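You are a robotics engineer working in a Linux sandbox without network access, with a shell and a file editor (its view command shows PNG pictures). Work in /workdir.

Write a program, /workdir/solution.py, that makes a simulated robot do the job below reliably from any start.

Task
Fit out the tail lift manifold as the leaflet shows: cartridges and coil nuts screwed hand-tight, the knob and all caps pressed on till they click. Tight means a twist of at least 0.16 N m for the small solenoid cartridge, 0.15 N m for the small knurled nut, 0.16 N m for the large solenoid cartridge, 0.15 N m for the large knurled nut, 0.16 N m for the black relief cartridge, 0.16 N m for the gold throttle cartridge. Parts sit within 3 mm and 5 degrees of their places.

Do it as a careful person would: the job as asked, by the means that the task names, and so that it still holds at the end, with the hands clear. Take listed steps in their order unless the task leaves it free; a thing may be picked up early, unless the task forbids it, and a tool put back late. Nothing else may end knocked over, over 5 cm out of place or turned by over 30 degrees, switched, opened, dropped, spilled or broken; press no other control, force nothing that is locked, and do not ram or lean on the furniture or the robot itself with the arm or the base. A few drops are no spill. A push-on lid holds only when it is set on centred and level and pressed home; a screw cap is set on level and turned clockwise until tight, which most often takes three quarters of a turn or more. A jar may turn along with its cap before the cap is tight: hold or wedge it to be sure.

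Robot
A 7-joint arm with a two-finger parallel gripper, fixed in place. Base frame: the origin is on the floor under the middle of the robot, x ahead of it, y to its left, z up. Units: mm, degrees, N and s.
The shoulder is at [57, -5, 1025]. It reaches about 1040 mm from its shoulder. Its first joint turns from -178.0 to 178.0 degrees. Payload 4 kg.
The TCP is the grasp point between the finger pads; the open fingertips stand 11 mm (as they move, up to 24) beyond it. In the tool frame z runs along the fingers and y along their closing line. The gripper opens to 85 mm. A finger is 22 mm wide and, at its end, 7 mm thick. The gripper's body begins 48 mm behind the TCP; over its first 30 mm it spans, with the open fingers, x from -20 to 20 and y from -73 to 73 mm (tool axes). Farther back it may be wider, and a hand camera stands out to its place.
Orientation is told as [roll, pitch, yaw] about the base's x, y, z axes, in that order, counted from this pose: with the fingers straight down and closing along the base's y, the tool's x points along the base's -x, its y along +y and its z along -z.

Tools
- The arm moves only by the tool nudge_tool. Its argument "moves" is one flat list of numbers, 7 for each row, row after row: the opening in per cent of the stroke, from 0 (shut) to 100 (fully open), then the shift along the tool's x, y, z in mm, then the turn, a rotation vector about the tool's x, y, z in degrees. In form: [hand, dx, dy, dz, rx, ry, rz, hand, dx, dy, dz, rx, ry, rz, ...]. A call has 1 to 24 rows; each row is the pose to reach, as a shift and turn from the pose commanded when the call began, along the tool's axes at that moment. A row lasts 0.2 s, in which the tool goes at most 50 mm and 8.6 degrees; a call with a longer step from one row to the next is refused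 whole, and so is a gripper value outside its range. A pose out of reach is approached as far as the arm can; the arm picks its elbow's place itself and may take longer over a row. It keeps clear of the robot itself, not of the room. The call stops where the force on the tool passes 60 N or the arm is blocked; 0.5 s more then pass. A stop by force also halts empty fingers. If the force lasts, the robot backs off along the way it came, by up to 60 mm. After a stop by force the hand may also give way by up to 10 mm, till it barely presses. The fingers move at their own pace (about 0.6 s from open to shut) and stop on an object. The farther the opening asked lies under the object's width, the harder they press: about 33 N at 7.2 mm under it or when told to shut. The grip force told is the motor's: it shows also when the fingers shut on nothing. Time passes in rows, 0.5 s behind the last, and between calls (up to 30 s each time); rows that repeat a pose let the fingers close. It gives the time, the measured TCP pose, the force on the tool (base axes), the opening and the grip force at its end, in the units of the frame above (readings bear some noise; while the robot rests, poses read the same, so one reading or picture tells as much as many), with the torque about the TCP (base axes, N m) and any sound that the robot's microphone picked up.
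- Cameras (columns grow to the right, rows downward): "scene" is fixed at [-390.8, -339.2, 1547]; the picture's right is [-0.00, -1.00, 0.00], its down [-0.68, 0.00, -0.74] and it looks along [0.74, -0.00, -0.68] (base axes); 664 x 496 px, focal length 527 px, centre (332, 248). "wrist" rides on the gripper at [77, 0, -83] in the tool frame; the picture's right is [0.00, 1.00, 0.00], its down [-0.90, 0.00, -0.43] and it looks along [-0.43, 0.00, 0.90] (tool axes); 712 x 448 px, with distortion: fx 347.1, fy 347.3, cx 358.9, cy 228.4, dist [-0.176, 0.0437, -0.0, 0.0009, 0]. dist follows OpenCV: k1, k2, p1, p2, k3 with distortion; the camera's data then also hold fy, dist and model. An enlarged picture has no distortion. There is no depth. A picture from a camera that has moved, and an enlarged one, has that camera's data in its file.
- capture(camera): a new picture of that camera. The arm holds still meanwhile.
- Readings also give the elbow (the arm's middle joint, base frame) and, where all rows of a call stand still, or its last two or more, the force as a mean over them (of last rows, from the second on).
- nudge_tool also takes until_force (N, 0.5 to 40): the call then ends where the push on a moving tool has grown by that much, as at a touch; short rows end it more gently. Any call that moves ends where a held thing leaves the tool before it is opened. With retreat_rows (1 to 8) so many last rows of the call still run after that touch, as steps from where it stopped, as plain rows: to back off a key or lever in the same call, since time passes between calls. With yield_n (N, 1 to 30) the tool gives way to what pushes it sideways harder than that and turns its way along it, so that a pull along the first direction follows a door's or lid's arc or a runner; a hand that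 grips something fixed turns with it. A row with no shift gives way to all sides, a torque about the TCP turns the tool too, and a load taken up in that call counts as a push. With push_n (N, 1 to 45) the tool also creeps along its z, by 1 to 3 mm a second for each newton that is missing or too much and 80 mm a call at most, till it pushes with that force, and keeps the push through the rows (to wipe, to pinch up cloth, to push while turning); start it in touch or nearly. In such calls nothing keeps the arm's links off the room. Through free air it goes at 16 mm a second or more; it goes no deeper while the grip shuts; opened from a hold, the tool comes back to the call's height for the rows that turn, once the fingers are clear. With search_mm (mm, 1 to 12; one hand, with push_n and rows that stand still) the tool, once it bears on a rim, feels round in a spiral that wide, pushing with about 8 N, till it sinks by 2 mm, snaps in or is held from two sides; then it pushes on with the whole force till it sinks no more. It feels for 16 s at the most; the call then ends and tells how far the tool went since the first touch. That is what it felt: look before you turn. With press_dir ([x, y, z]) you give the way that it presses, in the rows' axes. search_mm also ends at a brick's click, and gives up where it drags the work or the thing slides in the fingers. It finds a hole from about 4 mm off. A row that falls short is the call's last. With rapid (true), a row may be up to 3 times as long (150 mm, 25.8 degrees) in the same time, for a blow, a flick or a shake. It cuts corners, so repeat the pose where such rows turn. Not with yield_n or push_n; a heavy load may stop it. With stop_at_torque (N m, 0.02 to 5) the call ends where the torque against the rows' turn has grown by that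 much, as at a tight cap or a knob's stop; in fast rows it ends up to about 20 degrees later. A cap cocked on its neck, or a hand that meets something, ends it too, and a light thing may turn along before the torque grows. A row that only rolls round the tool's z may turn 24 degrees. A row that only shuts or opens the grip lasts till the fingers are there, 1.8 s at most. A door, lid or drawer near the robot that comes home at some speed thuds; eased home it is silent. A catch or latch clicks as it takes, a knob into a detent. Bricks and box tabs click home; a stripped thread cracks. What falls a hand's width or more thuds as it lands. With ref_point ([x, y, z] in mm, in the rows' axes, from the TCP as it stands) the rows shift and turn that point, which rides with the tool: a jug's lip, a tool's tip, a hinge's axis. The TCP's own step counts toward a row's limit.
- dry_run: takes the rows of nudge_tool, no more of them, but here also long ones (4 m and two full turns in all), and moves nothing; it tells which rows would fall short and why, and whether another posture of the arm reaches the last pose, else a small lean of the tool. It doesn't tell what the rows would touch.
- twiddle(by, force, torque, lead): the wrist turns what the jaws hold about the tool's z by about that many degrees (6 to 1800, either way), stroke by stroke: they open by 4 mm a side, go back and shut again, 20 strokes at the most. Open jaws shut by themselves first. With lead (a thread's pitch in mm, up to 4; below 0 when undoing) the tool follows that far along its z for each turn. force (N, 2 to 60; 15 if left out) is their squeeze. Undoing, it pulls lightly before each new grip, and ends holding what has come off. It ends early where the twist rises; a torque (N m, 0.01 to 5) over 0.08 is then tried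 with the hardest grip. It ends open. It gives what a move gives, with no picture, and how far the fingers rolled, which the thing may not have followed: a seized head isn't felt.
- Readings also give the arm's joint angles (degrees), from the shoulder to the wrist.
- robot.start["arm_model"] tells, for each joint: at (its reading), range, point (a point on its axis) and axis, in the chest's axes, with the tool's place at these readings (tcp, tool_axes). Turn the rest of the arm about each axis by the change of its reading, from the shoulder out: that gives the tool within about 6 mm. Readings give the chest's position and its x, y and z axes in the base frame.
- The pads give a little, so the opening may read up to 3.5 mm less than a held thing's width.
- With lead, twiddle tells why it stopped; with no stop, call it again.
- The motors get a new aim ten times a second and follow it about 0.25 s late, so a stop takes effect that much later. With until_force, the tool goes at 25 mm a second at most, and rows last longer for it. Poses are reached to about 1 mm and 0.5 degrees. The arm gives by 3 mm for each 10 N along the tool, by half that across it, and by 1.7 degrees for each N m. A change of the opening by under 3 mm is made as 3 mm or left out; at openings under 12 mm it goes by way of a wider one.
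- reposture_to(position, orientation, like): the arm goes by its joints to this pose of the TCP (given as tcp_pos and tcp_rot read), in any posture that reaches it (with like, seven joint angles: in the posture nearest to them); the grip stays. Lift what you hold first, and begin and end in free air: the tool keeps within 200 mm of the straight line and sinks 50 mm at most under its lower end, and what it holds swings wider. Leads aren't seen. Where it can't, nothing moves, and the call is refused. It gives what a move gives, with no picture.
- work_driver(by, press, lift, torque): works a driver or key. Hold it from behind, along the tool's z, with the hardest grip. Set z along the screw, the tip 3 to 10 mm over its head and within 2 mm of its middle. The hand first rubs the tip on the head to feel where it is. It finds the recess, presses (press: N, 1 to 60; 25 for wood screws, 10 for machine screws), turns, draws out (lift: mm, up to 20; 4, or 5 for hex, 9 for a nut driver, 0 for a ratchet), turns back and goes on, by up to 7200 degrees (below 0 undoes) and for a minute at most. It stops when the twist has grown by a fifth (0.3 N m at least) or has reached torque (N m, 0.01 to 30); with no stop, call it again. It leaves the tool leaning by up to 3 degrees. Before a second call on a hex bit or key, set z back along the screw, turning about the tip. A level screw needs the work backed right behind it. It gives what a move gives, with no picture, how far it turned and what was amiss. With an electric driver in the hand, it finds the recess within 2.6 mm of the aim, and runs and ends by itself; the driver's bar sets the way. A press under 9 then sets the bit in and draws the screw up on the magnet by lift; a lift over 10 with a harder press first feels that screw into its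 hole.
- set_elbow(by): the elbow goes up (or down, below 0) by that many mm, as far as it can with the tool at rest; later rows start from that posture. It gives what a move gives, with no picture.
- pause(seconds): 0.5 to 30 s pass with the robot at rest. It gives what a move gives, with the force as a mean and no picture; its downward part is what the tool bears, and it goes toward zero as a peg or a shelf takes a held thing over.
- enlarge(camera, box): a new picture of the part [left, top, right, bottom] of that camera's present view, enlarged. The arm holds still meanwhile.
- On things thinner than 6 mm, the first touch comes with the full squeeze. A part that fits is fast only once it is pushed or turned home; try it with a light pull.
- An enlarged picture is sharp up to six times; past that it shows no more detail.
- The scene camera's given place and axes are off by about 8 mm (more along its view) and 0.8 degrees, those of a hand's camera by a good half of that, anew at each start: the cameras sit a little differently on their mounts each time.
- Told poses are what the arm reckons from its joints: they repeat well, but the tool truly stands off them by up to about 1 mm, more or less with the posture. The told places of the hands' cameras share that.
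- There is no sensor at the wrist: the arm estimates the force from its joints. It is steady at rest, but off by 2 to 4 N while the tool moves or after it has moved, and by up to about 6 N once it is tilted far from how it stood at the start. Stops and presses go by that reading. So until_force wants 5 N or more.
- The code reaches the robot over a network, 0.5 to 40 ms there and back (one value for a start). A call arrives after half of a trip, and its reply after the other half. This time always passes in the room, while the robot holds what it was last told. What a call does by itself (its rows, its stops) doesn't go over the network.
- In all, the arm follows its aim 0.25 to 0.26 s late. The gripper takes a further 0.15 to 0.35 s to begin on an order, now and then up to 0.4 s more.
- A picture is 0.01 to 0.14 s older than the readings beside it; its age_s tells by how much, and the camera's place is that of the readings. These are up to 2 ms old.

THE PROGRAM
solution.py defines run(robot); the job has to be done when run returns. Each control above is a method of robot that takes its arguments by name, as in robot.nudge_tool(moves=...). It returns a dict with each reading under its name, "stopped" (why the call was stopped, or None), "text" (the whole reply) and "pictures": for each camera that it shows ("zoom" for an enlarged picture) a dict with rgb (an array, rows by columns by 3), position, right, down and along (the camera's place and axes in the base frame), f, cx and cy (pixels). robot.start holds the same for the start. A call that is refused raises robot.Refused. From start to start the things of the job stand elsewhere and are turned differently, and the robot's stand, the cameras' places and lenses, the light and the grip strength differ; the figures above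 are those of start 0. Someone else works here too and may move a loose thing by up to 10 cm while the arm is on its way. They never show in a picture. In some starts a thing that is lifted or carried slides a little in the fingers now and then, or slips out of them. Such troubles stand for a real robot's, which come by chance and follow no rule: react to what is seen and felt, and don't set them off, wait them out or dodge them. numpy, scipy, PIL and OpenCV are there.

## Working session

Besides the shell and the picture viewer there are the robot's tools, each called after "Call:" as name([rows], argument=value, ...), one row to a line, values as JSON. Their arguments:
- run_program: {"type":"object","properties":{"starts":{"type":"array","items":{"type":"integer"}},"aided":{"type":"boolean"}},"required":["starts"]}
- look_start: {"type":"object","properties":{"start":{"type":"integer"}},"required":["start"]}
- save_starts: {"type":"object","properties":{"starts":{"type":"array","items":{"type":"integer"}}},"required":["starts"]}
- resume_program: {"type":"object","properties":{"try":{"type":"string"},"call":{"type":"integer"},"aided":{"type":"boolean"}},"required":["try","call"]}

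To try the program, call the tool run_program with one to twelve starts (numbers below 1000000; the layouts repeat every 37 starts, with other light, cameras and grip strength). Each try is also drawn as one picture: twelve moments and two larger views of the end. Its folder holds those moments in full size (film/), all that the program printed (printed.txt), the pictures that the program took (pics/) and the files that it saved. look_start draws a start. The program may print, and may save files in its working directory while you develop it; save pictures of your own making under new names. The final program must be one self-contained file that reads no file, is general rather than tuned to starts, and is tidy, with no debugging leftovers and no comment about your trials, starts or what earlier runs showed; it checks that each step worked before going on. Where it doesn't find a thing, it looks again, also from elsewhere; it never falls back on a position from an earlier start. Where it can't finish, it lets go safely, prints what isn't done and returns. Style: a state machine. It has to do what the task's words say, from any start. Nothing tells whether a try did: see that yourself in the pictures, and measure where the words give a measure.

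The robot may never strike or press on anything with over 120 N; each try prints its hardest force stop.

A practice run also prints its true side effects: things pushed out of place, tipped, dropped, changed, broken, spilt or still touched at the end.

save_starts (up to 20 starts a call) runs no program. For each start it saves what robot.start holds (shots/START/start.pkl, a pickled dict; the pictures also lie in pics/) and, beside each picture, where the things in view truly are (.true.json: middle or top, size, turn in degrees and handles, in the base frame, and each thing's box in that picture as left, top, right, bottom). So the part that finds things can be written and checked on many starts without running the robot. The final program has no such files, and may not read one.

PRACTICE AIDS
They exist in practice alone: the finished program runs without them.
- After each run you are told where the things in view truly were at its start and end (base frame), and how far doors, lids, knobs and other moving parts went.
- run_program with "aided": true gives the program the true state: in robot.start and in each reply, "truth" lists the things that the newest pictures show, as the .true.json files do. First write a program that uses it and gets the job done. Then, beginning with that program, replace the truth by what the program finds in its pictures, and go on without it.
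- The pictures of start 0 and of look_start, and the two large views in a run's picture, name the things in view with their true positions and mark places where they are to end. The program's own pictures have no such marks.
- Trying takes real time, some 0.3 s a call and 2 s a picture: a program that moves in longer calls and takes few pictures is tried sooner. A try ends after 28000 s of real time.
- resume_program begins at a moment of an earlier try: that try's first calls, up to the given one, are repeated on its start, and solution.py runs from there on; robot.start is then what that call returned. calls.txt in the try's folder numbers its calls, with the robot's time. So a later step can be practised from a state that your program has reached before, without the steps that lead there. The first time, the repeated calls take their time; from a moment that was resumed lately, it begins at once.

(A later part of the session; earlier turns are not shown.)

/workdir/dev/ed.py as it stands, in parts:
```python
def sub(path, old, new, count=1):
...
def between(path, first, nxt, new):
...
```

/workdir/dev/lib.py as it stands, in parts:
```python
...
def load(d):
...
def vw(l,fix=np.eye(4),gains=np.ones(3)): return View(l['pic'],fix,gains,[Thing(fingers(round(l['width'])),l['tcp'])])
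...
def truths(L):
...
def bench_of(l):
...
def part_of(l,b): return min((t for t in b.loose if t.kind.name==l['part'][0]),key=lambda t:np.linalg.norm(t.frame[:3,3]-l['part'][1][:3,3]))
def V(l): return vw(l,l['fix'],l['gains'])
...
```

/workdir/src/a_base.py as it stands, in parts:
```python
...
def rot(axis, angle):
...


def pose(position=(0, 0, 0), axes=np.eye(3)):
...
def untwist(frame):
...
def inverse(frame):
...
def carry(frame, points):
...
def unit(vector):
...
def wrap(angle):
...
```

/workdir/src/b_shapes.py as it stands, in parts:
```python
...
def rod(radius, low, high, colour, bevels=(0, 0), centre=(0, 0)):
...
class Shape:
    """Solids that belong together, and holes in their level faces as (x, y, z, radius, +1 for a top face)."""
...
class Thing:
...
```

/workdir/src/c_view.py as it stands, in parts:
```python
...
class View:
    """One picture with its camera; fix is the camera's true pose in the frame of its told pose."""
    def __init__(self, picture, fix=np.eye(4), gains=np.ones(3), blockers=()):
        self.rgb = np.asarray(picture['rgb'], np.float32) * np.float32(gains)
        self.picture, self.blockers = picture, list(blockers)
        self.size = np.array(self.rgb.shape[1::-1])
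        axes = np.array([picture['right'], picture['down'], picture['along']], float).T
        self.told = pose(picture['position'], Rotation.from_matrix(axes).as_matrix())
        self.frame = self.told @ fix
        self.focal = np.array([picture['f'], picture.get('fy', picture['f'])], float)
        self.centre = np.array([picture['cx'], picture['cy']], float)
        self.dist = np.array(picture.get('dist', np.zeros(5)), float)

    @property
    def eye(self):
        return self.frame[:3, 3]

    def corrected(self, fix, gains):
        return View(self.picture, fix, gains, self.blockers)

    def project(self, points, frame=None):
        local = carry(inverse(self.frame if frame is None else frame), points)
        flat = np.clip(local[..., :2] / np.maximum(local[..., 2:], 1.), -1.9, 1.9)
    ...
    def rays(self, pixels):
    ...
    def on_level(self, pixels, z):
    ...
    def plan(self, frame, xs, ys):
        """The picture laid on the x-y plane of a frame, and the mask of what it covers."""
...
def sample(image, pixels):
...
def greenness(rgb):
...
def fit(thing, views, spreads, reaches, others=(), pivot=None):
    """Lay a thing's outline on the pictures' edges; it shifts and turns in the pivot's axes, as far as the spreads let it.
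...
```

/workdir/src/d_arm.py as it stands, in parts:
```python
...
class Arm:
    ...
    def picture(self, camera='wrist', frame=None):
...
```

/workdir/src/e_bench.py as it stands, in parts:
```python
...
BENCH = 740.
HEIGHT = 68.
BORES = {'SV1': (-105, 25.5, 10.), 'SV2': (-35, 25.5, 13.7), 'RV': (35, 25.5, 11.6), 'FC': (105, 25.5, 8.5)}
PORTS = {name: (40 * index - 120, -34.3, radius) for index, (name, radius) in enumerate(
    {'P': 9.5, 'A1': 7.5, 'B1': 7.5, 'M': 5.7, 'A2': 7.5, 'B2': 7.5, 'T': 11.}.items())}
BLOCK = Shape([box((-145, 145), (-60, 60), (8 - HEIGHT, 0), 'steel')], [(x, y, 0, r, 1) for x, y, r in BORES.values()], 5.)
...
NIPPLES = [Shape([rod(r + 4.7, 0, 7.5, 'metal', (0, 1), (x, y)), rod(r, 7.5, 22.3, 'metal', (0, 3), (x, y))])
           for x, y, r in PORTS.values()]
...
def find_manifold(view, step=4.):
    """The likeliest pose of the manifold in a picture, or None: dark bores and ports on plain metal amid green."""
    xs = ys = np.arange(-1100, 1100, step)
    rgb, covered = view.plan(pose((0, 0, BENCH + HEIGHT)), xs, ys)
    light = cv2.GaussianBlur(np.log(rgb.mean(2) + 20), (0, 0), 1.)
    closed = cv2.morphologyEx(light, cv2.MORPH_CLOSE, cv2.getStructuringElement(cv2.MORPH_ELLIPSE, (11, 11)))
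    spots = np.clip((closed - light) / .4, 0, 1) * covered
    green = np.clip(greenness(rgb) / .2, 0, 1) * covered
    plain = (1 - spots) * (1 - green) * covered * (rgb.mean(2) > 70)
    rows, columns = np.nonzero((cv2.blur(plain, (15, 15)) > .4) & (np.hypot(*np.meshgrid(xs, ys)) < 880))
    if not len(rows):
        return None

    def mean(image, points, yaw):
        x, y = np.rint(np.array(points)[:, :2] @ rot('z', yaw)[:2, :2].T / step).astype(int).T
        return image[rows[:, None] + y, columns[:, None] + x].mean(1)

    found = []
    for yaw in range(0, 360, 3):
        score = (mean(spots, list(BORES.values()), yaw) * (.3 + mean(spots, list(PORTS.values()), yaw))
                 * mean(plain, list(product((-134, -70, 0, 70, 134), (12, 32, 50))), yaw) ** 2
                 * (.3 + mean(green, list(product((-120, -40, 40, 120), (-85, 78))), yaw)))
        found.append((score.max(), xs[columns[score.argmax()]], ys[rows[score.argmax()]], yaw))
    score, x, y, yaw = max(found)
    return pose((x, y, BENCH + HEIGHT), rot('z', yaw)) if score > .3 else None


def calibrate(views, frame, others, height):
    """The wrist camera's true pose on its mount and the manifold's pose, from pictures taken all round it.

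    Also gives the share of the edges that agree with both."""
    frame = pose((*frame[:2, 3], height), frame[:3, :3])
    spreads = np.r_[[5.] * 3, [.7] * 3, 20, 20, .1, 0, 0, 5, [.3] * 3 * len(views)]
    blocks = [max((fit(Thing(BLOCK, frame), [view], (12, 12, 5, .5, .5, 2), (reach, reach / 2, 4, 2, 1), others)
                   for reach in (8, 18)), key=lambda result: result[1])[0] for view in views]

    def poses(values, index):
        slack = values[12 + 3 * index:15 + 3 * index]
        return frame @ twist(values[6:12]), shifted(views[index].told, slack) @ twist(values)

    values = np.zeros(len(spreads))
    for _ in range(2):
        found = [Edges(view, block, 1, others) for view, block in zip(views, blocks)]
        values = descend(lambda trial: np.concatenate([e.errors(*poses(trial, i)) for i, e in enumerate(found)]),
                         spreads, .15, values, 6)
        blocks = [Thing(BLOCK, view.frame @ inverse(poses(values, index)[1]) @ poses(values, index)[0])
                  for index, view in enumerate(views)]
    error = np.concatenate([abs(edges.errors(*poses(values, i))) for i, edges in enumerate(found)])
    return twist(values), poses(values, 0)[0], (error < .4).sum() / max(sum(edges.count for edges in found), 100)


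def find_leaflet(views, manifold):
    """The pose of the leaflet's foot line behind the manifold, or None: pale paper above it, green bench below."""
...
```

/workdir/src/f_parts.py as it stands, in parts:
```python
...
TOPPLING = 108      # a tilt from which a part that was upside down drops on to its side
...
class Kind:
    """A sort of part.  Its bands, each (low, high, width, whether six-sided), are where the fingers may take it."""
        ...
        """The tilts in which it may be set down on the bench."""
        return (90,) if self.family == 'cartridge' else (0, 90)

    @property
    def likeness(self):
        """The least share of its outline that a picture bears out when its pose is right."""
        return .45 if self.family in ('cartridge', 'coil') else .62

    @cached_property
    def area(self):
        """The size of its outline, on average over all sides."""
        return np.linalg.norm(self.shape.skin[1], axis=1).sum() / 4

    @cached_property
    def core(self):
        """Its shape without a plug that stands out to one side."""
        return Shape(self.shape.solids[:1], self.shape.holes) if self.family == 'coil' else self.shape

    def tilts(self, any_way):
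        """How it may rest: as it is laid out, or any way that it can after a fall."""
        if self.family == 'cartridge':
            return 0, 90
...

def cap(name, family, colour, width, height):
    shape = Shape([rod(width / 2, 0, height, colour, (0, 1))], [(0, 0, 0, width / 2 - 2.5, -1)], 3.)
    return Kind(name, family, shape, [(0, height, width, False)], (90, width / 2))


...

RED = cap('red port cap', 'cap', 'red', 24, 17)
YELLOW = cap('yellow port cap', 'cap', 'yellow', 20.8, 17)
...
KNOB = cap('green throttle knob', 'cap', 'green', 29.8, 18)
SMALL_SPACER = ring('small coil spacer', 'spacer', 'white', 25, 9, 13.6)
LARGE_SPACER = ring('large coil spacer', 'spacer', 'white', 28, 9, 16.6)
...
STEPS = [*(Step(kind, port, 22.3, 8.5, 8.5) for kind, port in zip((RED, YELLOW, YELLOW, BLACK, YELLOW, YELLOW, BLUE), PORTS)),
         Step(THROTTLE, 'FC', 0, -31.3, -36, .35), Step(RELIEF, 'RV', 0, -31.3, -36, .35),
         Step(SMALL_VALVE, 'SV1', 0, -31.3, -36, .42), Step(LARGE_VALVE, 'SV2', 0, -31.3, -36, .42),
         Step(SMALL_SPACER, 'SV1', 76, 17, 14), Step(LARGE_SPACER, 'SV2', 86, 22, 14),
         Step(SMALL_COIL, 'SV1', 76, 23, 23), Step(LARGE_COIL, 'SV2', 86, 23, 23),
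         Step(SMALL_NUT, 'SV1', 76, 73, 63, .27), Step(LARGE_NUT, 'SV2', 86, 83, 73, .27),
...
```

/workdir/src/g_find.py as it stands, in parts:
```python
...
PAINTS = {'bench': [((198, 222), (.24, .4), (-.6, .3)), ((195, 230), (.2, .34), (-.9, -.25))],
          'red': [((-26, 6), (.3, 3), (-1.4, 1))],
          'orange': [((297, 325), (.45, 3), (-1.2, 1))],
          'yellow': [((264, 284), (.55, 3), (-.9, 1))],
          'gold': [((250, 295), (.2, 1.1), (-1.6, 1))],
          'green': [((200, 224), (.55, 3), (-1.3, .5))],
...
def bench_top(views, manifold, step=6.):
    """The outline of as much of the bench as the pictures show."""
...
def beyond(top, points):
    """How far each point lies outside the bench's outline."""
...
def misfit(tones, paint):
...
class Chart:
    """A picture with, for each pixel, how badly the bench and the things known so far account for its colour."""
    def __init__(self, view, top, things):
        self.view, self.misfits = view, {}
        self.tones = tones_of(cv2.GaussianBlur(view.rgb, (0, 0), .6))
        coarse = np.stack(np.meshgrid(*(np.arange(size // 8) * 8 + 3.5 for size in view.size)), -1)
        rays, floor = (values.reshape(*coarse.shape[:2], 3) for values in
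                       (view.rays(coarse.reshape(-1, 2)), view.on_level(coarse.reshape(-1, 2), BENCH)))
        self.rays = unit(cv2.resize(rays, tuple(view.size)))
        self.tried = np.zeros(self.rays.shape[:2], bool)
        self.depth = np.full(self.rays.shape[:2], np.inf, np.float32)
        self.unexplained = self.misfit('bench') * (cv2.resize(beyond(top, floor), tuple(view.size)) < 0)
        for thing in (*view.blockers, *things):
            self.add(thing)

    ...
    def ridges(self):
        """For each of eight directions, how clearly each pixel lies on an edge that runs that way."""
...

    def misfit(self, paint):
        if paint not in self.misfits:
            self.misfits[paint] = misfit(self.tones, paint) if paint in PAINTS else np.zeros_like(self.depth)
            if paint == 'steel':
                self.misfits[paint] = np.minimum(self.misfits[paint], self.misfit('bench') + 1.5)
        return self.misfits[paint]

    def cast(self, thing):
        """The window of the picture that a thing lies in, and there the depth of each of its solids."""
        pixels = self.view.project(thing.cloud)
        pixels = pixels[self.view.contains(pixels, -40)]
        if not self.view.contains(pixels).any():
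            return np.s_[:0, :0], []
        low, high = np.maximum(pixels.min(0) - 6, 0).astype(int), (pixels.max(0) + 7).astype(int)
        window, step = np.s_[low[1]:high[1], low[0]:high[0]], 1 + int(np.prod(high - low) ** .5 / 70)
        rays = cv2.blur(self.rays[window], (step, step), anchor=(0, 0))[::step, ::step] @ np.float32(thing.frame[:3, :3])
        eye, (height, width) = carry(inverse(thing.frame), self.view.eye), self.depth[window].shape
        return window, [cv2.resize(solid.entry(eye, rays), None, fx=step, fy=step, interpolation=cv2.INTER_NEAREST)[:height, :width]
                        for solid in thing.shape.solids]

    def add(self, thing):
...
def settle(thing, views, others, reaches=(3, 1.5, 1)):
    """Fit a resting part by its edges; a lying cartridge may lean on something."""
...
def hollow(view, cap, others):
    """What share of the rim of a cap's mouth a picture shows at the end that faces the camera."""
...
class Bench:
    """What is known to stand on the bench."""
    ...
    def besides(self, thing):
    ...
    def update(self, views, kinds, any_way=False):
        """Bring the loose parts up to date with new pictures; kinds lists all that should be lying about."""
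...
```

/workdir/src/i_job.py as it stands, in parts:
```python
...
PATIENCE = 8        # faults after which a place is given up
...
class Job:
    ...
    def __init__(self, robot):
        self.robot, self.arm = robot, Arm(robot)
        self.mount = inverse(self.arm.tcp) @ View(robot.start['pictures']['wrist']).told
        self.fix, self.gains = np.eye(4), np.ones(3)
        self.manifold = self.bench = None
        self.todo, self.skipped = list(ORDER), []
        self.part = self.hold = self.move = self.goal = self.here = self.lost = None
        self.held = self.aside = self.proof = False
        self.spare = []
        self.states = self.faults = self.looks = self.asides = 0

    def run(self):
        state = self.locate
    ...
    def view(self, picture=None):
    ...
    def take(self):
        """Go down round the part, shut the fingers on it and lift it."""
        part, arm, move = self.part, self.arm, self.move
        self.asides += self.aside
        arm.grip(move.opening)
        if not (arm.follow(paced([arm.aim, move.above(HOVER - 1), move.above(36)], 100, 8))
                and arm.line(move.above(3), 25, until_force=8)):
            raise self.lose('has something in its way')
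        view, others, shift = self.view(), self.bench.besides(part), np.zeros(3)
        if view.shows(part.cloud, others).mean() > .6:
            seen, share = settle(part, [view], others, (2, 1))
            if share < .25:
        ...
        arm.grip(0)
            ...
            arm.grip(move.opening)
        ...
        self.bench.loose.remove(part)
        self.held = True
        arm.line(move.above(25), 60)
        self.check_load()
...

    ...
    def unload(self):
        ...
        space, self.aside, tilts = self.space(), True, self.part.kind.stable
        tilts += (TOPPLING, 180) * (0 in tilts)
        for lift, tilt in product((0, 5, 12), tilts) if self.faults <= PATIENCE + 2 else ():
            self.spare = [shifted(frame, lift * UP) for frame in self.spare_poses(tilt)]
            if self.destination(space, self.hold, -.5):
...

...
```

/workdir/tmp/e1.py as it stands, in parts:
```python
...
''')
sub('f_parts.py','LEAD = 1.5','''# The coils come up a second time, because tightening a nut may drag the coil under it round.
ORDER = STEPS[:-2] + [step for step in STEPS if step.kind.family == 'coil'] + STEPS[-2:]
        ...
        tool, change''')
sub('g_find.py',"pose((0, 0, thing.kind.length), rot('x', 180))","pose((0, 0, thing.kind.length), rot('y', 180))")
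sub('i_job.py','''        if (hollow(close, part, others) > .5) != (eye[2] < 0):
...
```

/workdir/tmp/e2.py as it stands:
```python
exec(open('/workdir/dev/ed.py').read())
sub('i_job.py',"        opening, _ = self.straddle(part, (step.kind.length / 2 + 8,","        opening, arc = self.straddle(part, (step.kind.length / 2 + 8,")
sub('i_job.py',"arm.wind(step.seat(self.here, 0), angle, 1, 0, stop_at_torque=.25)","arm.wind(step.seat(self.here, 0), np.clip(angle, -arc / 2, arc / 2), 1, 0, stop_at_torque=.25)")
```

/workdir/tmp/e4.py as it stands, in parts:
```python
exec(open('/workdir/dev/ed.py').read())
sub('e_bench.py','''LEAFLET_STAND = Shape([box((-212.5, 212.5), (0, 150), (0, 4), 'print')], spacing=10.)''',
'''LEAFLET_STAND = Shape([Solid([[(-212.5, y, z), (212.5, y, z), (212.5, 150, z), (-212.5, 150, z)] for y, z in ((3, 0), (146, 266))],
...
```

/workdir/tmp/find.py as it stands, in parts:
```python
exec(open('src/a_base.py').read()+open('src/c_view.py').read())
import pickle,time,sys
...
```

View /workdir/tmp/a.png

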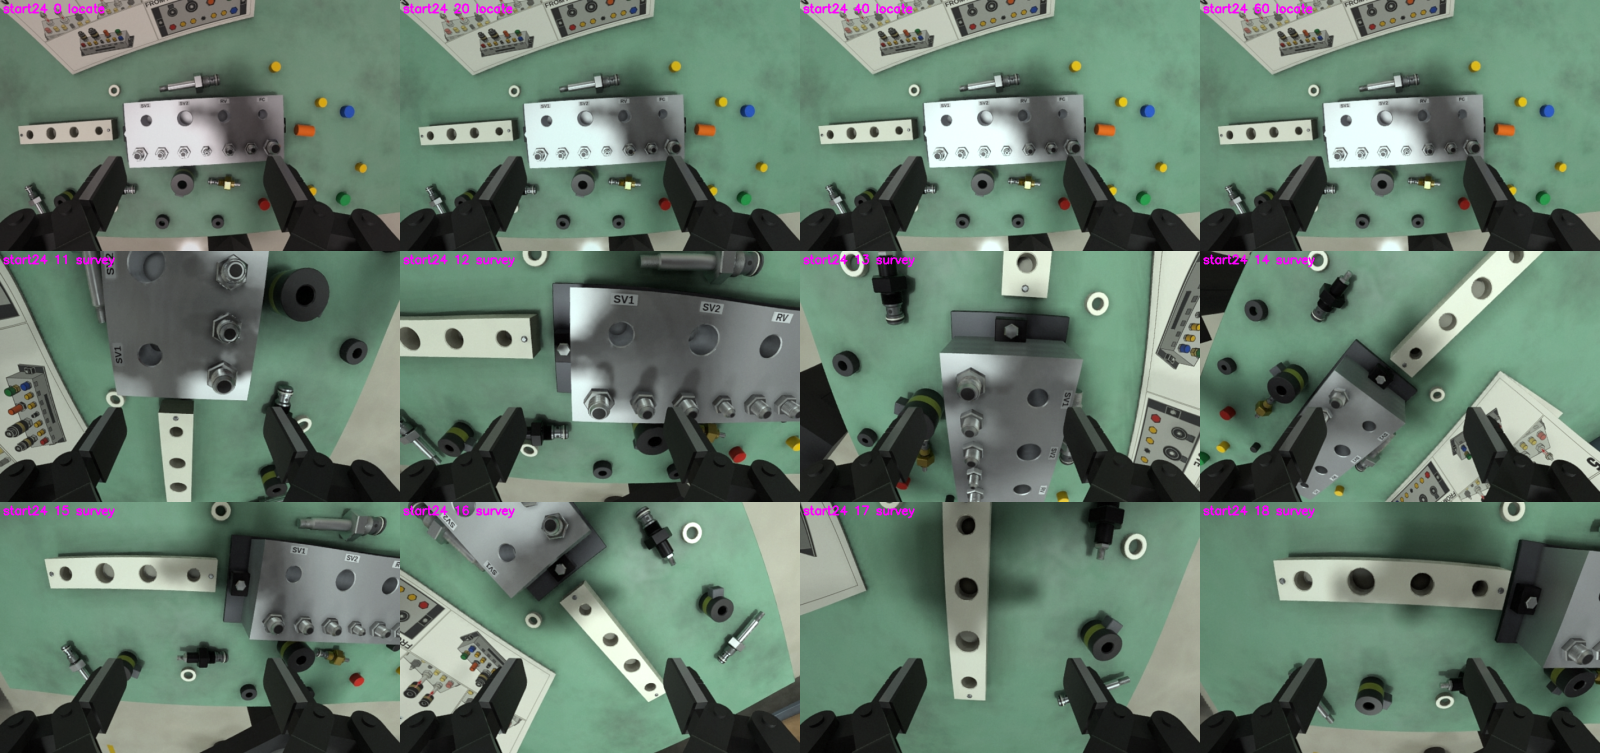

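```bash
cd /workdir; export OMP_NUM_THREADS=1 OPENBLAS_NUM_THREADS=1; cat > tmp/mkloc.py <<'E'
exec(open('/workdir/dev/lib.py').read())
out=[]
for d in sorted(glob.glob('runs/02*_start*')+glob.glob('runs/01[6-9]_start*')):
    try: L=pickle.load(open(d+'/log.pkl','rb'))
    except Exception as e: continue
    if not L or L[-1].get('M') is None: continue
    for i,l in enumerate(L):
        if l['tag']=='locate': out.append((d[5:],i,l['pic'],l['png'],L[-1]['M']))
pickle.dump(out,open('tmp/loc.pkl','wb')); print(len(out))
E
python tmp/mkloc.py; ls shots | wc -l; python - <<'E'
import json,glob
print(glob.glob('/workdir/shots/3/pics/*'))
for t in json.load(open(glob.glob('/workdir/shots/3/pics/*scene*true.json')[0])): print(str(t)[:170])
E
```

```text
67
37
['/workdir/shots/3/pics/000_wrist.true.json', '/workdir/shots/3/pics/000_scene.png', '/workdir/shots/3/pics/000_wrist.json', '/workdir/shots/3/pics/000_scene.json', '/workdir/shots/3/pics/000_scene.true.json', '/workdir/shots/3/pics/000_wrist.png']
time_s
things
```

```bash
cd /workdir; export OMP_NUM_THREADS=1 OPENBLAS_NUM_THREADS=1; cat > tmp/mem.py <<'E'
exec(open('/workdir/dev/lib.py').read())
import resource,tracemalloc
def rss(t): print(t,resource.getrusage(resource.RUSAGE_SELF).ru_maxrss//1024,'MB',f'{time.process_time():.1f}s', 'traced',[x>>20 for x in tracemalloc.get_traced_memory()]); tracemalloc.reset_peak()
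L=pickle.load(open('runs/026_start19/log.pkl','rb')); e=L[25]; L=L[:20]
for l in L: l['pic']['rgb']=cv2.imdecode(l['png'],1)
tracemalloc.start(); rss('loaded')
find_manifold(View(L[0]['pic'])); rss('find')
views=[vw(l,e['fix'],e['gains']) for l in L[1:11]]; near=[vw(l,e['fix'],e['gains']) for l in L[11:20]]; rss('views')
lf=find_leaflet(views,e['M']); rss('leaflet')
b=Bench(e['M'],lf,bench_top(views,e['M'])); rss('top')
b.update(views,[s.kind for s in STEPS]); rss('update'); print(len(b.loose))
c=Chart(views[0],b.top,b.fixed); print(c.rays.dtype,c.unexplained.dtype,[t.dtype for t in c.tones],{k:v.dtype for k,v in c.misfits.items()}); rss('chart'); print(c.ridges.dtype); rss('ridges')
E
python tmp/mem.py
```

```text
loaded 185 MB 0.7s traced [0, 0]
find 185 MB 1.2s traced [0, 45]
views 208 MB 1.3s traced [69, 73]
leaflet 230 MB 2.2s traced [69, 92]
top 230 MB 2.3s traced [69, 84]
update 531 MB 73.9s traced [72, 371]
19
float64 float32 [dtype('float32'), dtype('float32'), dtype('float32')] {'bench': dtype('float32'), 'print': dtype('float32'), 'steel': dtype('float32'), 'metal': dtype('float32')}
chart 531 MB 74.0s traced [91, 96]
float32
ridges 531 MB 74.1s traced [101, 141]
```

```bash
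cd /workdir; export OMP_NUM_THREADS=1 OPENBLAS_NUM_THREADS=1; cat > tmp/loc.py <<'E'
exec(open('/workdir/dev/lib.py').read())
def cands(view, step=4.):
    xs = ys = np.arange(-1100, 1100, step)
    rgb, covered = view.plan(pose((0, 0, BENCH + HEIGHT)), xs, ys)
    light = cv2.GaussianBlur(np.log(rgb.mean(2) + 20), (0, 0), 1.)
    closed = cv2.morphologyEx(light, cv2.MORPH_CLOSE, cv2.getStructuringElement(cv2.MORPH_ELLIPSE, (11, 11)))
    spots = np.clip((closed - light) / .4, 0, 1) * covered
    green = np.clip(greenness(rgb) / .2, 0, 1) * covered
    plain = (1 - spots) * (1 - green) * covered * (rgb.mean(2) > DARK)
    rows, columns = np.nonzero((cv2.blur(plain, (15, 15)) > .4) & (np.hypot(*np.meshgrid(xs, ys)) < 880))
    def mean(image, points, yaw):
        x, y = np.rint(np.array(points)[:, :2] @ rot('z', yaw)[:2, :2].T / step).astype(int).T
        return image[rows[:, None] + y, columns[:, None] + x].mean(1)
    found = []
    for yaw in range(0, 360, 3):
        score = (mean(spots, list(BORES.values()), yaw) * (.3 + mean(spots, list(PORTS.values()), yaw))
                 * mean(plain, list(product((-134, -70, 0, 70, 134), (12, 32, 50))), yaw) ** 2
                 * (.3 + mean(green, list(product((-120, -40, 40, 120), (-85, 78))), yaw)))
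        found.append(score)
    found=np.array(found); out=[]; P=np.c_[xs[columns],ys[rows]]; Y=np.arange(0,360,3)
    for _ in range(6):
        a,b=np.unravel_index(found.argmax(),found.shape); out.append((found[a,b],pose((*P[b],BENCH+HEIGHT),rot('z',Y[a]))))
        found[np.ix_(abs(wrap(Y-Y[a]))<25,np.linalg.norm(P-P[b],axis=1)<30)]=0
    return out
DARK=int(sys.argv[2])
D=pickle.load(open('tmp/loc.pkl','rb')); MS={int(d[0].split('start')[1])%37:d[4] for d in D}
items=[]
if sys.argv[1]=='w':
    for n,i,pic,png,M in D: pic['rgb']=cv2.imdecode(png,1); items.append((n,pic,M))
else:
    for s in range(37):
        if s in MS: items.append((s,pickle.load(open(f'shots/{s}/start.pkl','rb'))['pictures'][sys.argv[1]],MS[s]))
for n,pic,M in items:
    v=View(pic); row=[]
    for sc,f in cands(v):
        d=untwist(inverse(M)@f); ok=np.linalg.norm(d[:2])<35 and abs(d[5])<10
        t,sh=fit(Thing(BLOCK,f),[v],(12,12,5,.5,.5,2),(10,5,3,1.5),[Thing(s,f) for s in NIPPLES])
        row.append((ok,sc,sh))
    T=[r for r in row if r[0]]; F=[r for r in row if not r[0]]
    print(n,'true',' '.join(f'{r[1]:.2f}/{r[2]:.2f}' for r in T),'| false max',f'{max(r[1] for r in F):.2f} share {max(r[2] for r in F):.2f} prod {max(r[1]*r[2] for r in F):.2f}', '' if row[0][0] else 'WRONG')
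E
(python tmp/loc.py w 70 > tmp/lw.txt &  python tmp/loc.py scene 70 > tmp/ls.txt; wait); sort -k3 tmp/lw.txt | head -24; echo; sort -k3 tmp/ls.txt | head -14; grep -c . tmp/ls.txt; awk '{print $8}' tmp/lw.txt | sort | tail -3
```

```text
026_start24 true 0.38/0.92 | false max 0.49 share 0.24 prod 0.07 WRONG
017_start6 true 0.40/0.89 | false max 0.35 share 0.52 prod 0.15 
025_start6 true 0.40/0.89 | false max 0.35 share 0.53 prod 0.15 
024_start6 true 0.40/0.90 | false max 0.35 share 0.53 prod 0.14 
026_start24 true 0.41/0.90 | false max 0.46 share 0.51 prod 0.17 WRONG
023_start24 true 0.41/0.93 | false max 0.46 share 0.51 prod 0.12 WRONG
022_start18 true 0.42/0.93 | false max 0.33 share 0.48 prod 0.14 
025_start18 true 0.44/0.92 | false max 0.32 share 0.48 prod 0.15 
024_start18 true 0.45/0.94 | false max 0.33 share 0.47 prod 0.16 
026_start24 true 0.46/0.92 | false max 0.49 share 0.52 prod 0.18 WRONG
026_start24 true 0.51/0.93 | false max 0.47 share 0.50 prod 0.18 
023_start24 true 0.57/0.92 | false max 0.47 share 0.52 prod 0.19 
017_start2 true 0.60/0.95 | false max 0.34 share 0.48 prod 0.16 
024_start2 true 0.60/0.96 | false max 0.33 share 0.48 prod 0.16 
025_start2 true 0.61/0.96 | false max 0.34 share 0.48 prod 0.16 
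025_start34 true 0.67/0.96 | false max 0.38 share 0.47 prod 0.18 
025_start20 true 0.69/0.92 | false max 0.44 share 0.26 prod 0.09 
026_start20 true 0.70/0.91 | false max 0.45 share 0.25 prod 0.08 
021_start16 true 0.71/0.92 | false max 0.46 share 0.49 prod 0.23 
021_start7 true 0.72/0.90 | false max 0.43 share 0.46 prod 0.18 
022_start20 true 0.72/0.92 | false max 0.45 share 0.25 prod 0.08 
024_start20 true 0.73/0.89 | false max 0.45 share 0.24 prod 0.10 
017_start3 true 0.77/0.89 | false max 0.45 share 0.22 prod 0.10 
025_start19 true 0.77/0.90 | false max 0.46 share 0.47 prod 0.22 

9 true  | false max 1.33 share 0.98 prod 1.31 WRONG
31 true 0.84/0.91 | false max 0.38 share 0.45 prod 0.13 
32 true 0.84/0.95 | false max 0.59 share 0.84 prod 0.30 
11 true 0.86/0.95 | false max 0.54 share 0.52 prod 0.28 
29 true 0.88/0.81 | false max 0.51 share 0.46 prod 0.23 
3 true 0.88/0.93 | false max 0.45 share 0.85 prod 0.36 
18 true 0.92/0.77 | false max 0.48 share 0.42 prod 0.16 
7 true 0.95/0.67 | false max 0.53 share 0.46 prod 0.21 
17 true 0.97/0.97 | false max 0.68 share 0.51 prod 0.35 
12 true 1.00/0.96 | false max 0.55 share 0.48 prod 0.27 
30 true 1.01/0.95 | false max 0.80 share 0.84 prod 0.37 
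26 true 1.01/0.96 | false max 0.48 share 0.35 prod 0.17 
34 true 1.08/0.96 | false max 0.50 share 0.53 prod 0.21 
13 true 1.11/0.96 | false max 0.65 share 0.45 prod 0.26 
34
share
share
share
```

```bash
cd /workdir; export OMP_NUM_THREADS=1 OPENBLAS_NUM_THREADS=1; (python tmp/loc.py w 40 > tmp/lw.txt &  python tmp/loc.py scene 40 > tmp/ls.txt; wait); sort -k3 tmp/lw.txt | head -12; echo; sort -k3 tmp/ls.txt | head -6; sort -k9 tmp/lw.txt | tail -4;  sort -k9 tmp/ls.txt | tail -12; grep -l . runs/*_start9/out.txt; grep -h "  fix" runs/*_start9/out.txt
```

```text
017_start6 true 0.40/0.89 | false max 0.35 share 0.52 prod 0.15 
025_start6 true 0.40/0.89 | false max 0.35 share 0.53 prod 0.15 
024_start6 true 0.40/0.90 | false max 0.35 share 0.53 prod 0.14 
022_start18 true 0.42/0.93 | false max 0.33 share 0.48 prod 0.14 
025_start18 true 0.44/0.92 | false max 0.32 share 0.48 prod 0.15 
024_start18 true 0.45/0.94 | false max 0.33 share 0.47 prod 0.16 
026_start24 true 0.55/0.92 | false max 0.50 share 0.52 prod 0.20 
023_start24 true 0.57/0.92 | false max 0.48 share 0.52 prod 0.19 
026_start24 true 0.58/0.90 | false max 0.47 share 0.50 prod 0.20 
026_start24 true 0.58/0.92 | false max 0.50 share 0.24 prod 0.08 
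023_start24 true 0.59/0.93 | false max 0.48 share 0.51 prod 0.19 
026_start24 true 0.60/0.93 | false max 0.47 share 0.49 prod 0.19 

9 true  | false max 1.33 share 0.98 prod 1.31 WRONG
31 true 0.84/0.91 | false max 0.38 share 0.38 prod 0.11 
32 true 0.84/0.95 | false max 0.59 share 0.84 prod 0.30 
11 true 0.86/0.95 | false max 0.54 share 0.52 prod 0.28 
29 true 0.88/0.81 | false max 0.51 share 0.46 prod 0.23 
3 true 0.88/0.93 | false max 0.45 share 0.85 prod 0.36 
025_start6 true 0.40/0.89 | false max 0.35 share 0.53 prod 0.15 
020_start10 true 0.83/0.89 | false max 0.43 share 0.53 prod 0.22 
021_start13 true 0.89/0.94 | false max 0.54 share 0.75 prod 0.26 
023_start29 true 0.79/0.96 | false max 0.71 share 0.78 prod 0.36 
0 true 1.37/0.96 | false max 0.67 share 0.58 prod 0.39 
2 true 1.34/0.96 | false max 0.49 share 0.67 prod 0.24 
32 true 0.84/0.95 | false max 0.59 share 0.84 prod 0.30 
30 true 1.01/0.95 | false max 0.80 share 0.84 prod 0.37 
27 true 1.20/0.93 | false max 0.74 share 0.84 prod 0.39 
3 true 0.88/0.93 | false max 0.45 share 0.85 prod 0.36 
10 true 1.15/0.93 | false max 0.51 share 0.86 prod 0.33 
14 true 1.17/0.96 | false max 0.65 share 0.86 prod 0.41 
15 true 1.48/0.94 | false max 0.56 share 0.88 prod 0.38 
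16 true 1.47/0.97 | false max 0.69 share 0.88 prod 0.38 
4 true 1.37/0.97 | false max 0.87 share 0.88 prod 0.49 
9 true  | false max 1.33 share 0.98 prod 1.31 WRONG
runs/021_start9/out.txt
  fix [ 0.28 -8.24  4.72  0.08  0.35  0.3 ] M [ 382.71 -340.73  808.     -0.     -0.   -135.04] found 19 [('large solenoid cartridge', 0.5), ('small solenoid cartridge', 0.54)]
```

```bash
cd /workdir; export OMP_NUM_THREADS=1 OPENBLAS_NUM_THREADS=1; python - <<'E'
exec(open('/workdir/dev/lib.py').read())
s=pickle.load(open('shots/9/start.pkl','rb'))
print(untwist(find_manifold(View(s['pictures']['scene']))))
for d in pickle.load(open('tmp/loc.pkl','rb')):
    if int(d[0].split('start')[1])%37==9: print(d[0],untwist(d[4]))
for n in range(37):
    s=pickle.load(open(f'shots/{n}/start.pkl','rb')); f=find_manifold(View(s['pictures']['scene']))
    for d in pickle.load(open('tmp/loc.pkl','rb')):
        if int(d[0].split('start')[1])%37==n: print(n,untwist(inverse(d[4])@f)[[0,1,5]].round(),end='; '); break
E
```

```text
[ 348. -348.  808.   -0.   -0. -135.]
021_start9 [ 382.71 -340.73  808.     -0.     -0.   -135.04]
0 [ 23. -17.   0.]; 1 [ 25. -19.   0.]; 2 [  5. -15.  -0.]; 3 [ 7. 12.  0.]; 4 [17. 10. -0.]; 5 [-9. -4. -3.]; 6 [-13.  27.  -0.]; 7 [-18. -10.   0.]; 8 [ 18. -16.   0.]; 9 [ 30. -19.   0.]; 10 [11.  7.  0.]; 11 [ 8. -3.  0.]; 12 [ 15. -14.  -0.]; 13 [ 4. -2. -3.]; 14 [25. 15. -0.]; 15 [ 0. 11. -0.]; 16 [-10.  -0.  -0.]; 17 [ 8. -3. -0.]; 18 [-10. -24.  -3.]; 19 [-9.  1.  0.]; 20 [-2.  1.  0.]; 21 [12.  7.  3.]; 22 [13. -1.  0.]; 23 [23. -7. -0.]; 24 [-14.   2.  -3.]; 26 [16.  1.  0.]; 27 [ 5. -1.  3.]; 28 [-10.  -4.  -0.]; 29 [ 4. -8.  0.]; 30 [-5.  5.  3.]; 31 [18.  4. -0.]; 32 [-0.  8.  0.]; 33 [-9. -8.  0.]; 34 [ -6. -27.   0.]; 
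```

```bash
cd /workdir; export OMP_NUM_THREADS=1 OPENBLAS_NUM_THREADS=1; cat dev/ed.py; python - <<'E'
import glob,re,collections
R=collections.defaultdict(list)
for f in sorted(glob.glob('/workdir/runs/02*/out.txt')):
    cur=None
    for l in open(f):
        m=re.match(r'EXAMINE (.*) at ',l)
        if m: cur=m.group(1)
        if l.strip().startswith('hollow'): R[cur].append(round(float(l.split()[1]),2))
for k,v in R.items(): print(k,sorted(v))
E
```

```text
def sub(path, old, new, count=1):
    path='/workdir/src/'+path if '/' not in path else path
    s=open(path).read(); assert s.count(old)>=1, (path, old); open(path,'w').write(s.replace(old,new,count))
def between(path, first, nxt, new):
    path='/workdir/src/'+path if '/' not in path else path
    s=open(path).read(); a=s.index(first); b=s.index(nxt,a+1) if nxt else len(s); open(path,'w').write(s[:a]+new+s[b:])
orange tamper cap [0.19, 0.22, 0.24, 0.24, 0.25, 0.25, 0.25, 0.25, 0.25, 0.25, 0.26, 0.26, 0.26, 0.26, 0.26, 0.28, 0.28, 0.28, 0.28, 0.28, 0.28, 0.28, 0.29, 0.29, 0.31, 0.31, 0.31, 0.32, 0.33, 0.33, 0.35, 0.35, 0.36, 0.39, 0.56, 0.65, 0.67, 0.67, 0.72, 0.72, 0.74, 0.74, 0.75, 0.76, 0.76, 0.78, 0.79, 0.79, 0.79, 0.82, 0.82, 0.83, 0.9, 0.96, 1.0, 1.0, 1.0, 1.0, 1.0, 1.0, 1.0]
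yellow port cap [0.0, 0.0, 0.0, 0.0, 0.0, 0.0, 0.0, 0.0, 0.0, 0.0, 0.17, 0.17, 0.22, 0.22, 0.23, 0.26, 0.45, 0.69, 0.72, 0.74, 0.75, 0.82, 0.85, 0.94, 1.0, 1.0, 1.0, 1.0, 1.0, 1.0, 1.0, 1.0, 1.0, 1.0, 1.0, 1.0, 1.0, 1.0, 1.0, 1.0, 1.0, 1.0, 1.0, 1.0, 1.0]
red port cap [0.0, 0.0, 0.0, 0.0, 0.29, 0.68, 0.69, 1.0, 1.0, 1.0, 1.0, 1.0, 1.0, 1.0, 1.0, 1.0, 1.0]
blue port cap [0.0, 0.0, 0.18, 0.72]
green throttle knob [0.0, 0.0, 0.0, 0.0, 0.0, 0.01, 0.01]
black port cap [0.0, 0.0, 0.0, 0.0, 0.25, 0.26, 0.27, 0.27, 0.36, 0.83, 0.86, 1.0]
```

```bash
cd /workdir; export OMP_NUM_THREADS=1 OPENBLAS_NUM_THREADS=1; python - <<'E'
exec(open('dev/ed.py').read())
sub('f_parts.py','''def cap(name, family, colour, width, height):
    shape = Shape([rod(width / 2, 0, height, colour, (0, 1))], [(0, 0, 0, width / 2 - 2.5, -1)], 3.)
    return Kind(name, family, shape, [(0, height, width, False)], (90, width / 2))
''','''def cap(name, colour, width, height, mouth):
    shape = Shape([rod(width / 2, 0, height, colour, (0, 1))], [(0, 0, 0, mouth / 2, -1)], 3.)
    return Kind(name, 'cap', shape, [(0, height, width, False)], (90, width / 2))
''')
between('f_parts.py',"RED = cap(","SMALL_SPACER =",'''RED = cap('red port cap', 'red', 24, 17, 19)
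YELLOW = cap('yellow port cap', 'yellow', 20.8, 17, 15.8)
BLACK = cap('black port cap', 'black', 17.2, 17, 12.2)
BLUE = cap('blue port cap', 'blue', 28, 17, 23)
TAMPER = cap('orange tamper cap', 'orange', 23.8, 38.7, 18.8)
KNOB = cap('green throttle knob', 'green', 29.8, 18, 10)
''')
# manifold finder
sub('e_bench.py',"(rgb.mean(2) > 70)","(rgb.mean(2) > 40)")
between('e_bench.py','''    found = []
    for yaw in range(0, 360, 3):''','def calibrate','''    spots_xy, yaws = np.c_[xs[columns], ys[rows]], np.arange(0, 360, 3)
    scores = np.array([mean(spots, list(BORES.values()), yaw) * (.3 + mean(spots, list(PORTS.values()), yaw))
                       * mean(plain, list(product((-134, -70, 0, 70, 134), (12, 32, 50))), yaw) ** 2
                       * (.3 + mean(green, list(product((-120, -40, 40, 120), (-85, 78))), yaw)) for yaw in yaws])
    found = []
    for _ in range(6):
        turn, place = np.unravel_index(scores.argmax(), scores.shape)
        frame = pose((*places[place], BENCH + HEIGHT), rot('z', yaws[turn]))
        _, share = fit(Thing(BLOCK, frame), [view], (12, 12, 5, .5, .5, 2), (10, 5, 3, 1.5), [Thing(s, frame) for s in NIPPLES])
        found.append((scores[turn, place] * share ** 2, frame))
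        scores[np.ix_(abs(wrap(yaws - yaws[turn])) < 25, np.linalg.norm(places - places[place], axis=1) < 30)] = 0
    merit, frame = max(found, key=lambda result: result[0])
    return frame if merit > .17 else None


'''.replace('spots_xy','places'))
sub('e_bench.py','''"""The likeliest pose of the manifold in a picture, or None: dark bores and ports on plain metal amid green."""''',
'''"""The manifold's pose in a picture, or None: dark bores and ports on plain metal amid green, within the block's edges."""''')
# memory
sub('c_view.py','''        self.rgb = np.asarray(picture['rgb'], np.float32) * np.float32(gains)
        self.picture, self.blockers = picture, list(blockers)
        self.size = np.array(self.rgb.shape[1::-1])
''','''        self.picture, self.gains, self.blockers = picture, gains, list(blockers)
        self.size = np.array(np.shape(picture['rgb'])[1::-1])
''')
sub('c_view.py','''    @property
    def eye(self):''','''    @cached_property
    def rgb(self):
        return np.asarray(self.picture['rgb'], np.float32) * np.float32(self.gains)

    @property
    def eye(self):''')
between('g_find.py','''        coarse = np.stack(np.meshgrid(*(np.arange(size // 8)''','''        for thing in (*view.blockers, *things):''','''        coarse = np.stack(np.meshgrid(*(np.arange(size // 8) * 8 + 3.5 for size in view.size)), -1)
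        self.rays, floor = (np.float32(values).reshape(*coarse.shape[:2], 3) for values in
                            (view.rays(coarse.reshape(-1, 2)), view.on_level(coarse.reshape(-1, 2), BENCH)))
        self.tried = np.zeros(view.size[::-1], bool)
        self.depth = np.full(view.size[::-1], np.inf, np.float32)
        self.unexplained = np.float32(self.misfit('bench')) * (cv2.resize(beyond(top, floor), tuple(view.size)) < 0)
''')
between('g_find.py','''    def misfit(self, paint):''','''    def cast(self''','''    def misfit(self, paint):
        if paint not in self.misfits:
            values = misfit(self.tones, paint) if paint in PAINTS else np.zeros_like(self.depth)
            self.misfits[paint] = np.float16(np.minimum(values, self.misfit('bench') + 1.5) if paint == 'steel' else values)
        return self.misfits[paint]

''')
between('g_find.py','''        rays = cv2.blur(self.rays[window]''','''        return window, [cv2.resize''','''        eye, (height, width) = carry(inverse(thing.frame), self.view.eye), self.depth[window].shape
        grid = np.stack(np.meshgrid(range(0, width, step), range(0, height, step)), -1) + low + (step - 1) / 2
        rays = unit(sample(self.rays, (grid - 3.5) / 8)) @ np.float32(thing.frame[:3, :3])
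''')
E
dev/build.sh; sed -i 's/print(c.rays.dtype.*$//' tmp/mem.py; sed -i 's/tracemalloc.start(); //' tmp/mem.py; python tmp/mem.py
```

```text
unused []
unknown attrs set()
2441 solution.py
loaded 185 MB 0.8s traced [0, 0]
find 185 MB 1.4s traced [0, 0]
views 185 MB 1.4s traced [0, 0]
leaflet 192 MB 1.8s traced [0, 0]
top 194 MB 2.0s traced [0, 0]
update 335 MB 33.9s traced [0, 0]
19
```

```bash
cd /workdir; export OMP_NUM_THREADS=1 OPENBLAS_NUM_THREADS=1; cat > tmp/r1.py <<'E'
exec(open('/workdir/dev/lib.py').read())
D=pickle.load(open('tmp/loc.pkl','rb')); MS={int(d[0].split('start')[1])%37:d[4] for d in D}; bad=0
for n,i,pic,png,M in D:
    pic['rgb']=cv2.imdecode(png,1); f=find_manifold(View(pic)); d=f is not None and untwist(inverse(M)@f)
    if f is None or np.linalg.norm(d[:2])>15 or abs(d[5])>4: print(n,d)
for s in MS:
    P=pickle.load(open(f'shots/{s}/start.pkl','rb'))['pictures']
    for c in ('scene','wrist'):
        f=find_manifold(View(P[c])); d=f is not None and untwist(inverse(MS[s])@f)
        if f is None and c=='scene' or f is not None and (np.linalg.norm(d[:2])>40 or abs(d[5])>7): print(s,c,d)
print('done')
E
cat > tmp/r2.py <<'E'
exec(open('/workdir/dev/lib.py').read())
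for run in sys.argv[1:]:
    L=load('runs/'+run); n=max(i for i,l in enumerate(L) if l['tag']=='survey'); e=L[n+1]
    views=[vw(l,e['fix'],e['gains']) for l in L[n-18:n-8]]
    b=Bench(e['M'],e['leaflet'],e['top']); b.update(views,[s.kind for s in STEPS])
    T=truths(L[n-18:n+1]); errs=[min([np.linalg.norm(t.middle-u['centre']) for u in T if u['name']==t.kind.name] or [-1]) for t in b.loose]
    print(run,len(b.loose),np.round(sorted(errs)[-4:],1),np.round(sorted(t.share for t in b.loose)[:3],2),flush=True)
    if run=='026_start30':
        for i in (196,198,191):
            l=L[i]; b=bench_of(l); p=part_of(l,b); v=V(l); p=settle(p,[v],[])[0]; print('hollow',hollow(v,p,b.besides(p)[:3]))
E
(python tmp/r1.py & python tmp/r2.py 026_start30 026_start20 026_start24 026_start27; wait)
```

```text
026_start30 19 [  1.1   1.3   1.5 132.2] [0.54 0.66 0.68]
hollow 1.0
hollow 0.88
hollow 0.02
026_start20 19 [  2.3   2.5  58.4 132.3] [0.53 0.57 0.65]
026_start24 19 [  1.2   1.5 131.6 143.2] [0.71 0.72 0.73]
026_start27 19 [  1.4   1.6  92.2 101.6] [0.71 0.73 0.74]
done
```

```bash
cd /workdir; export OMP_NUM_THREADS=1 OPENBLAS_NUM_THREADS=1; python - <<'E'
exec(open('dev/ed.py').read())
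sub('i_job.py',"        self.states = self.faults = self.looks = self.asides = 0\n\n    def run","        self.states = self.faults = self.looks = self.asides = self.unloads = 0\n\n    def run")
sub('i_job.py',"        self.held = True\n","        self.held, self.unloads = True, 0\n")
sub('i_job.py','''        tilts += (TOPPLING, 180) * (0 in tilts)
        for lift, tilt in product((0, 5, 12), tilts) if self.faults <= PATIENCE + 2 else ():''','''        tilts += (TOPPLING, 180) * (0 in tilts)
        self.unloads += 1
        for lift, tilt in product((0, 5, 12), tilts) if self.unloads < 4 else ():''')
E
dev/show.sh 026_start23 148 175; dev/show.sh 026_start30 638 660;  dev/show.sh 026_start24 578 600; dev/show.sh 026_start24 918 945
```

```text
 plan yellow port cap at [ 218.05 -107.71 -59.36] tilt 0 tooltilt 0 phi 0 tip [0. 0. 3.37] w 21 open 37 cost 6.1 aside False
APPROACH yellow port cap at B1 t=169
 c114 174s n15 p[ 217.37 -107.66 26.4 ] w67.2 F[ 2. -0.4 0.1] T0.19 
 c115 176s pause n0 p[ 217.3 -107.59 26.6 ] w67.2 F[ 2. -0.4 0.2] T0.18 
 pic 34
 pic 35
 fit settle/approach [-0.02 -0.11 0.39 0. 0. 0. ] share 1.00
TAKE yellow port cap at B1 t=176
 c118 178s n1 p[ 217.58 -107.73 26.6 ] w37.1 F[ 2.1 -0.5 -0.5] T0.12 
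 c119 180s n4 p[ 218.65 -108.22 -2.9 ] w37.1 F[ 1.9 -0.3 -0.5] T0.18 
 c120 182s n7 uf8 p[ 218.43 -107.73 -36.1 ] w37.1 F[ 0.1 -0.4 -0.4] T0.28 
 pic 36
 fit settle/take [0. 0. 0. 0. 0. 0.] share 0.00
yellow port cap at B1: the yellow port cap is not between the fingers
RECOVER yellow port cap at B1 t=182
 c122 185s n6 p[ 218.93 -107.66 24.9 ] w37.1 F[ 0.4 1.1 -3.5] T0.01 
CHOOSE yellow port cap at B1 t=185
SEEK yellow port cap at B1 t=185
 c123 186s n1 p[ 219. -107.87 24.6 ] w85.0 F[ 0.5 1.3 -3.5] T0.06 
 c124 188s n7 p[ 271.83 -137.19 154.1 ] w85.0 F[ 2.3 -0.2 -1.9] T-0.18 
 c125 190s pause n0 p[ 271.69 -137.05 153.8 ] w85.0 F[ 2.3 -0.2 -1.9] T-0.17 
 pic 37
 c127 192s n6 p[ 140.31 -140.36 154. ] w85.0 F[ 0. -0.8 -2.1] T0.01 
 c128 193s pause n0 p[ 140.59 -140.36 153.8 ] w85.0 F[-0.1 -0.8 -2. ] T0.02 
 pic 38
CHOOSE yellow port cap at B1 t=193
 plan yellow port cap at [263.46 -67.37 -59.5 ] tilt 0 tooltilt 0 phi 0 tip [0. 0. 3.37] w 21 open 37 cost 6.0 aside False
APPROACH yellow port cap at B1 t=193
CHOOSE large solenoid cartridge at SV2 t=1053
 plan large solenoid cartridge at [280. -80. -50.] tilt 90 tooltilt 38 phi 53 tip [ 4.81 -2.78 44.24] w 42 open 58 cost 44.9 aside False
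APPROACH large solenoid cartridge at SV2 t=1053
 c440 1066s n24 p[281.32 -76.65 68.2 ] w85.2 F[1.2 1.7 0.6] T-0.34 
 c441 1067s n3 p[281.46 -77.36 27.9 ] w85.2 F[1.7 0.9 1. ] T-0.37 
 c442 1069s pause n0 p[281.46 -77.22 28.2 ] w85.2 F[1.7 0.9 1.1] T-0.36 
 pic 107
 pic 108
 fit settle/approach [-0.24 0.44 0.12 0. -0.13 1.24] share 0.15
 fit settle/approach [-0.18 0.14 0.01 0. -0. 0.47] share 0.17
large solenoid cartridge at SV2: the large solenoid cartridge is not what lies there
RECOVER large solenoid cartridge at SV2 t=1069
 c445 1076s n4 p[281.67 -77.57 58.1 ] w85.2 F[1.7 2.5 0.3] T-0.48 
CHOOSE large solenoid cartridge at SV2 t=1076
SEEK large solenoid cartridge at SV2 t=1076
 c446 1077s n1 p[281.6 -77.5 58. ] w85.2 F[1.7 2.5 0.3] T-0.48 
 c447 1083s n24 p[ 331.16 -106.86 154.4 ] w85.2 F[0.7 0.5 2. ] T-0.22 
 c448 1084s n1 p[ 331.02 -106.86 154.3 ] w85.2 F[0.7 0.5 1.9] T-0.23 
 c449 1085s pause n0 p[ 331.02 -106.86 154.3 ] w85.2 F[0.6 0.5 1.9] T-0.22 
 pic 109
 c451 1088s n6 p[ 197.59 -110.86 154.2 ] w85.2 F[ 1.7 -0.2 -1.3] T-0.34 
 c452 1089s pause n0 p[ 197.8 -110.79 154.1 ] w85.2 F[ 1.7 -0.3 -1.4] T-0.35 
 pic 110
 c448 785s n24 p[207.06 87.67 5.1 ] w28.2 F[-3.4 0.9 -0.5] T-0.43 
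 c449 788s n11 p[122.51 23.89 71.9 ] w28.2 F[ 0.1 1.3 -0.6] T-0.29 
 c450 790s pause n0 p[122.51 24.03 71.7 ] w28.2 F[ 0. 1.4 -0.6] T-0.29 
 pic 132
 pic 133
 fit measure_hold/carry_over [ 0.11 0.94 0.36 -0.13 1.79 0.21] share 0.58
 fit measure_hold/carry_over [ 0.09 -0.02 -0.06 -0.05 0.39 0.11] share 0.56
 fit measure_hold/carry_over [-0.23 1.69 0.79 -0.25 2.16 0.4 ] share 0.54
 fit measure_hold/carry_over [ 0.11 0.05 -0.22 -0.13 -0.03 0.26] share 0.65
 fit measure_hold/carry_over [-0.31 1.84 0.93 -0.18 2.5 0.28] share 0.57
 fit measure_hold/carry_over [ 0.07 0.09 -0.22 -0.07 -0.07 0.04] share 0.66
 fit measure_hold/carry_over [-0.87 1.56 1.5 -0.14 -5.28 0.34] share 0.49
 fit measure_hold/carry_over [-0.11 -0. 0.04 -0.12 -0.29 0.31] share 0.59
 fit measure_hold/carry_over [ 0.46 1.67 -0.8 -0.23 4.96 0.31] share 0.43
 fit measure_hold/carry_over [ 0.17 0.25 -0.17 0.03 -0.42 0.19] share 0.56
 fit measure_hold/carry_over [ 0.78 1.76 -0.08 -0.07 -9.46 0.26] share 0.43
 fit measure_hold/carry_over [-0.08 0.17 0.17 -0.18 -0.57 0.12] share 0.48
gold throttle cartridge at FC: the part is not to be made out in the fingers
RECOVER gold throttle cartridge at FC t=790
UNLOAD gold throttle cartridge at FC t=790
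CARRY_OVER gold throttle cartridge at FC t=790
 lane (38, 140) 0.1s
 c453 797s n24 p[363.33 -79.76 -0.2 ] w28.2 F[ 0.2 -0.3 -0.4] T-0.11 
 fit measure_hold/carry_over [-2.85 0.13 -3.29 -0.09 5.96 0.08] share 0.90
 fit measure_hold/carry_over [ 0.03 0.02 -0.02 -0. -0.03 0.02] share 0.93
CARRY_OVER large solenoid cartridge at SV2 t=1458
 lane (23, 95) 0.1s
 c657 1464s n18 p[303.46 113.82 -3.7 ] w24.0 F[ 1.1 -2.6 1.1] T-0.03 
 c658 1465s pause n0 p[303.6 113.82 -3.5 ] w24.0 F[ 0.7 -2.4 0.5] T-0.06 
 pic 174
 pic 175
 fit measure_hold/carry_over [-0.08 0.19 -0.03 0.01 -0.23 0.01] share 0.14
 fit measure_hold/carry_over [-0.23 0.03 0.01 -0.02 0.39 -0.01] share 0.17
 fit measure_hold/carry_over [-1.56 0.45 -0.42 -0. -0.18 -0. ] share 0.19
 fit measure_hold/carry_over [ 0.02 -0. 0. -0. -0.01 -0. ] share 0.16
 fit measure_hold/carry_over [-4.78 0.26 -0.35 0.01 -0.99 0.01] share 0.39
 fit measure_hold/carry_over [-0.04 -0. 0.01 0.03 0.12 0.05] share 0.38
 fit measure_hold/carry_over [-1.78 0.33 0.13 -0. 1.91 -0. ] share 0.18
 fit measure_hold/carry_over [ 0.02 -0.14 0.06 -0.02 0.19 -0.03] share 0.18
 fit measure_hold/carry_over [-4.82 0.28 0.76 -0.02 0.84 -0.08] share 0.42
 fit measure_hold/carry_over [-0.07 -0.11 0.05 -0.04 0.18 -0.04] share 0.42
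 fit measure_hold/carry_over [-2.66 0.63 -1.08 -0.05 1.99 -0.05] share 0.75
 fit measure_hold/carry_over [ 0.13 -0.02 -0.04 0.03 -0.08 -0.04] share 0.92
CARRY_OVER large solenoid cartridge at SV2 t=1465
large solenoid cartridge at SV2: the part cannot be set down as it is held
RECOVER large solenoid cartridge at SV2 t=1465
UNLOAD large solenoid cartridge at SV2 t=1465
CARRY_OVER large solenoid cartridge at SV2 t=1465
 lane (18, 82) 0.1s
 c661 1469s n9 p[276.01 92.49 2.7 ] w24.0 F[ 2. -1.5 0. ] T-0.16 
 c662 1470s pause n0 p[275.94 92.56 2.7 ] w24.0 F[ 1.6 -1.4 -0.2] T-0.19 
```

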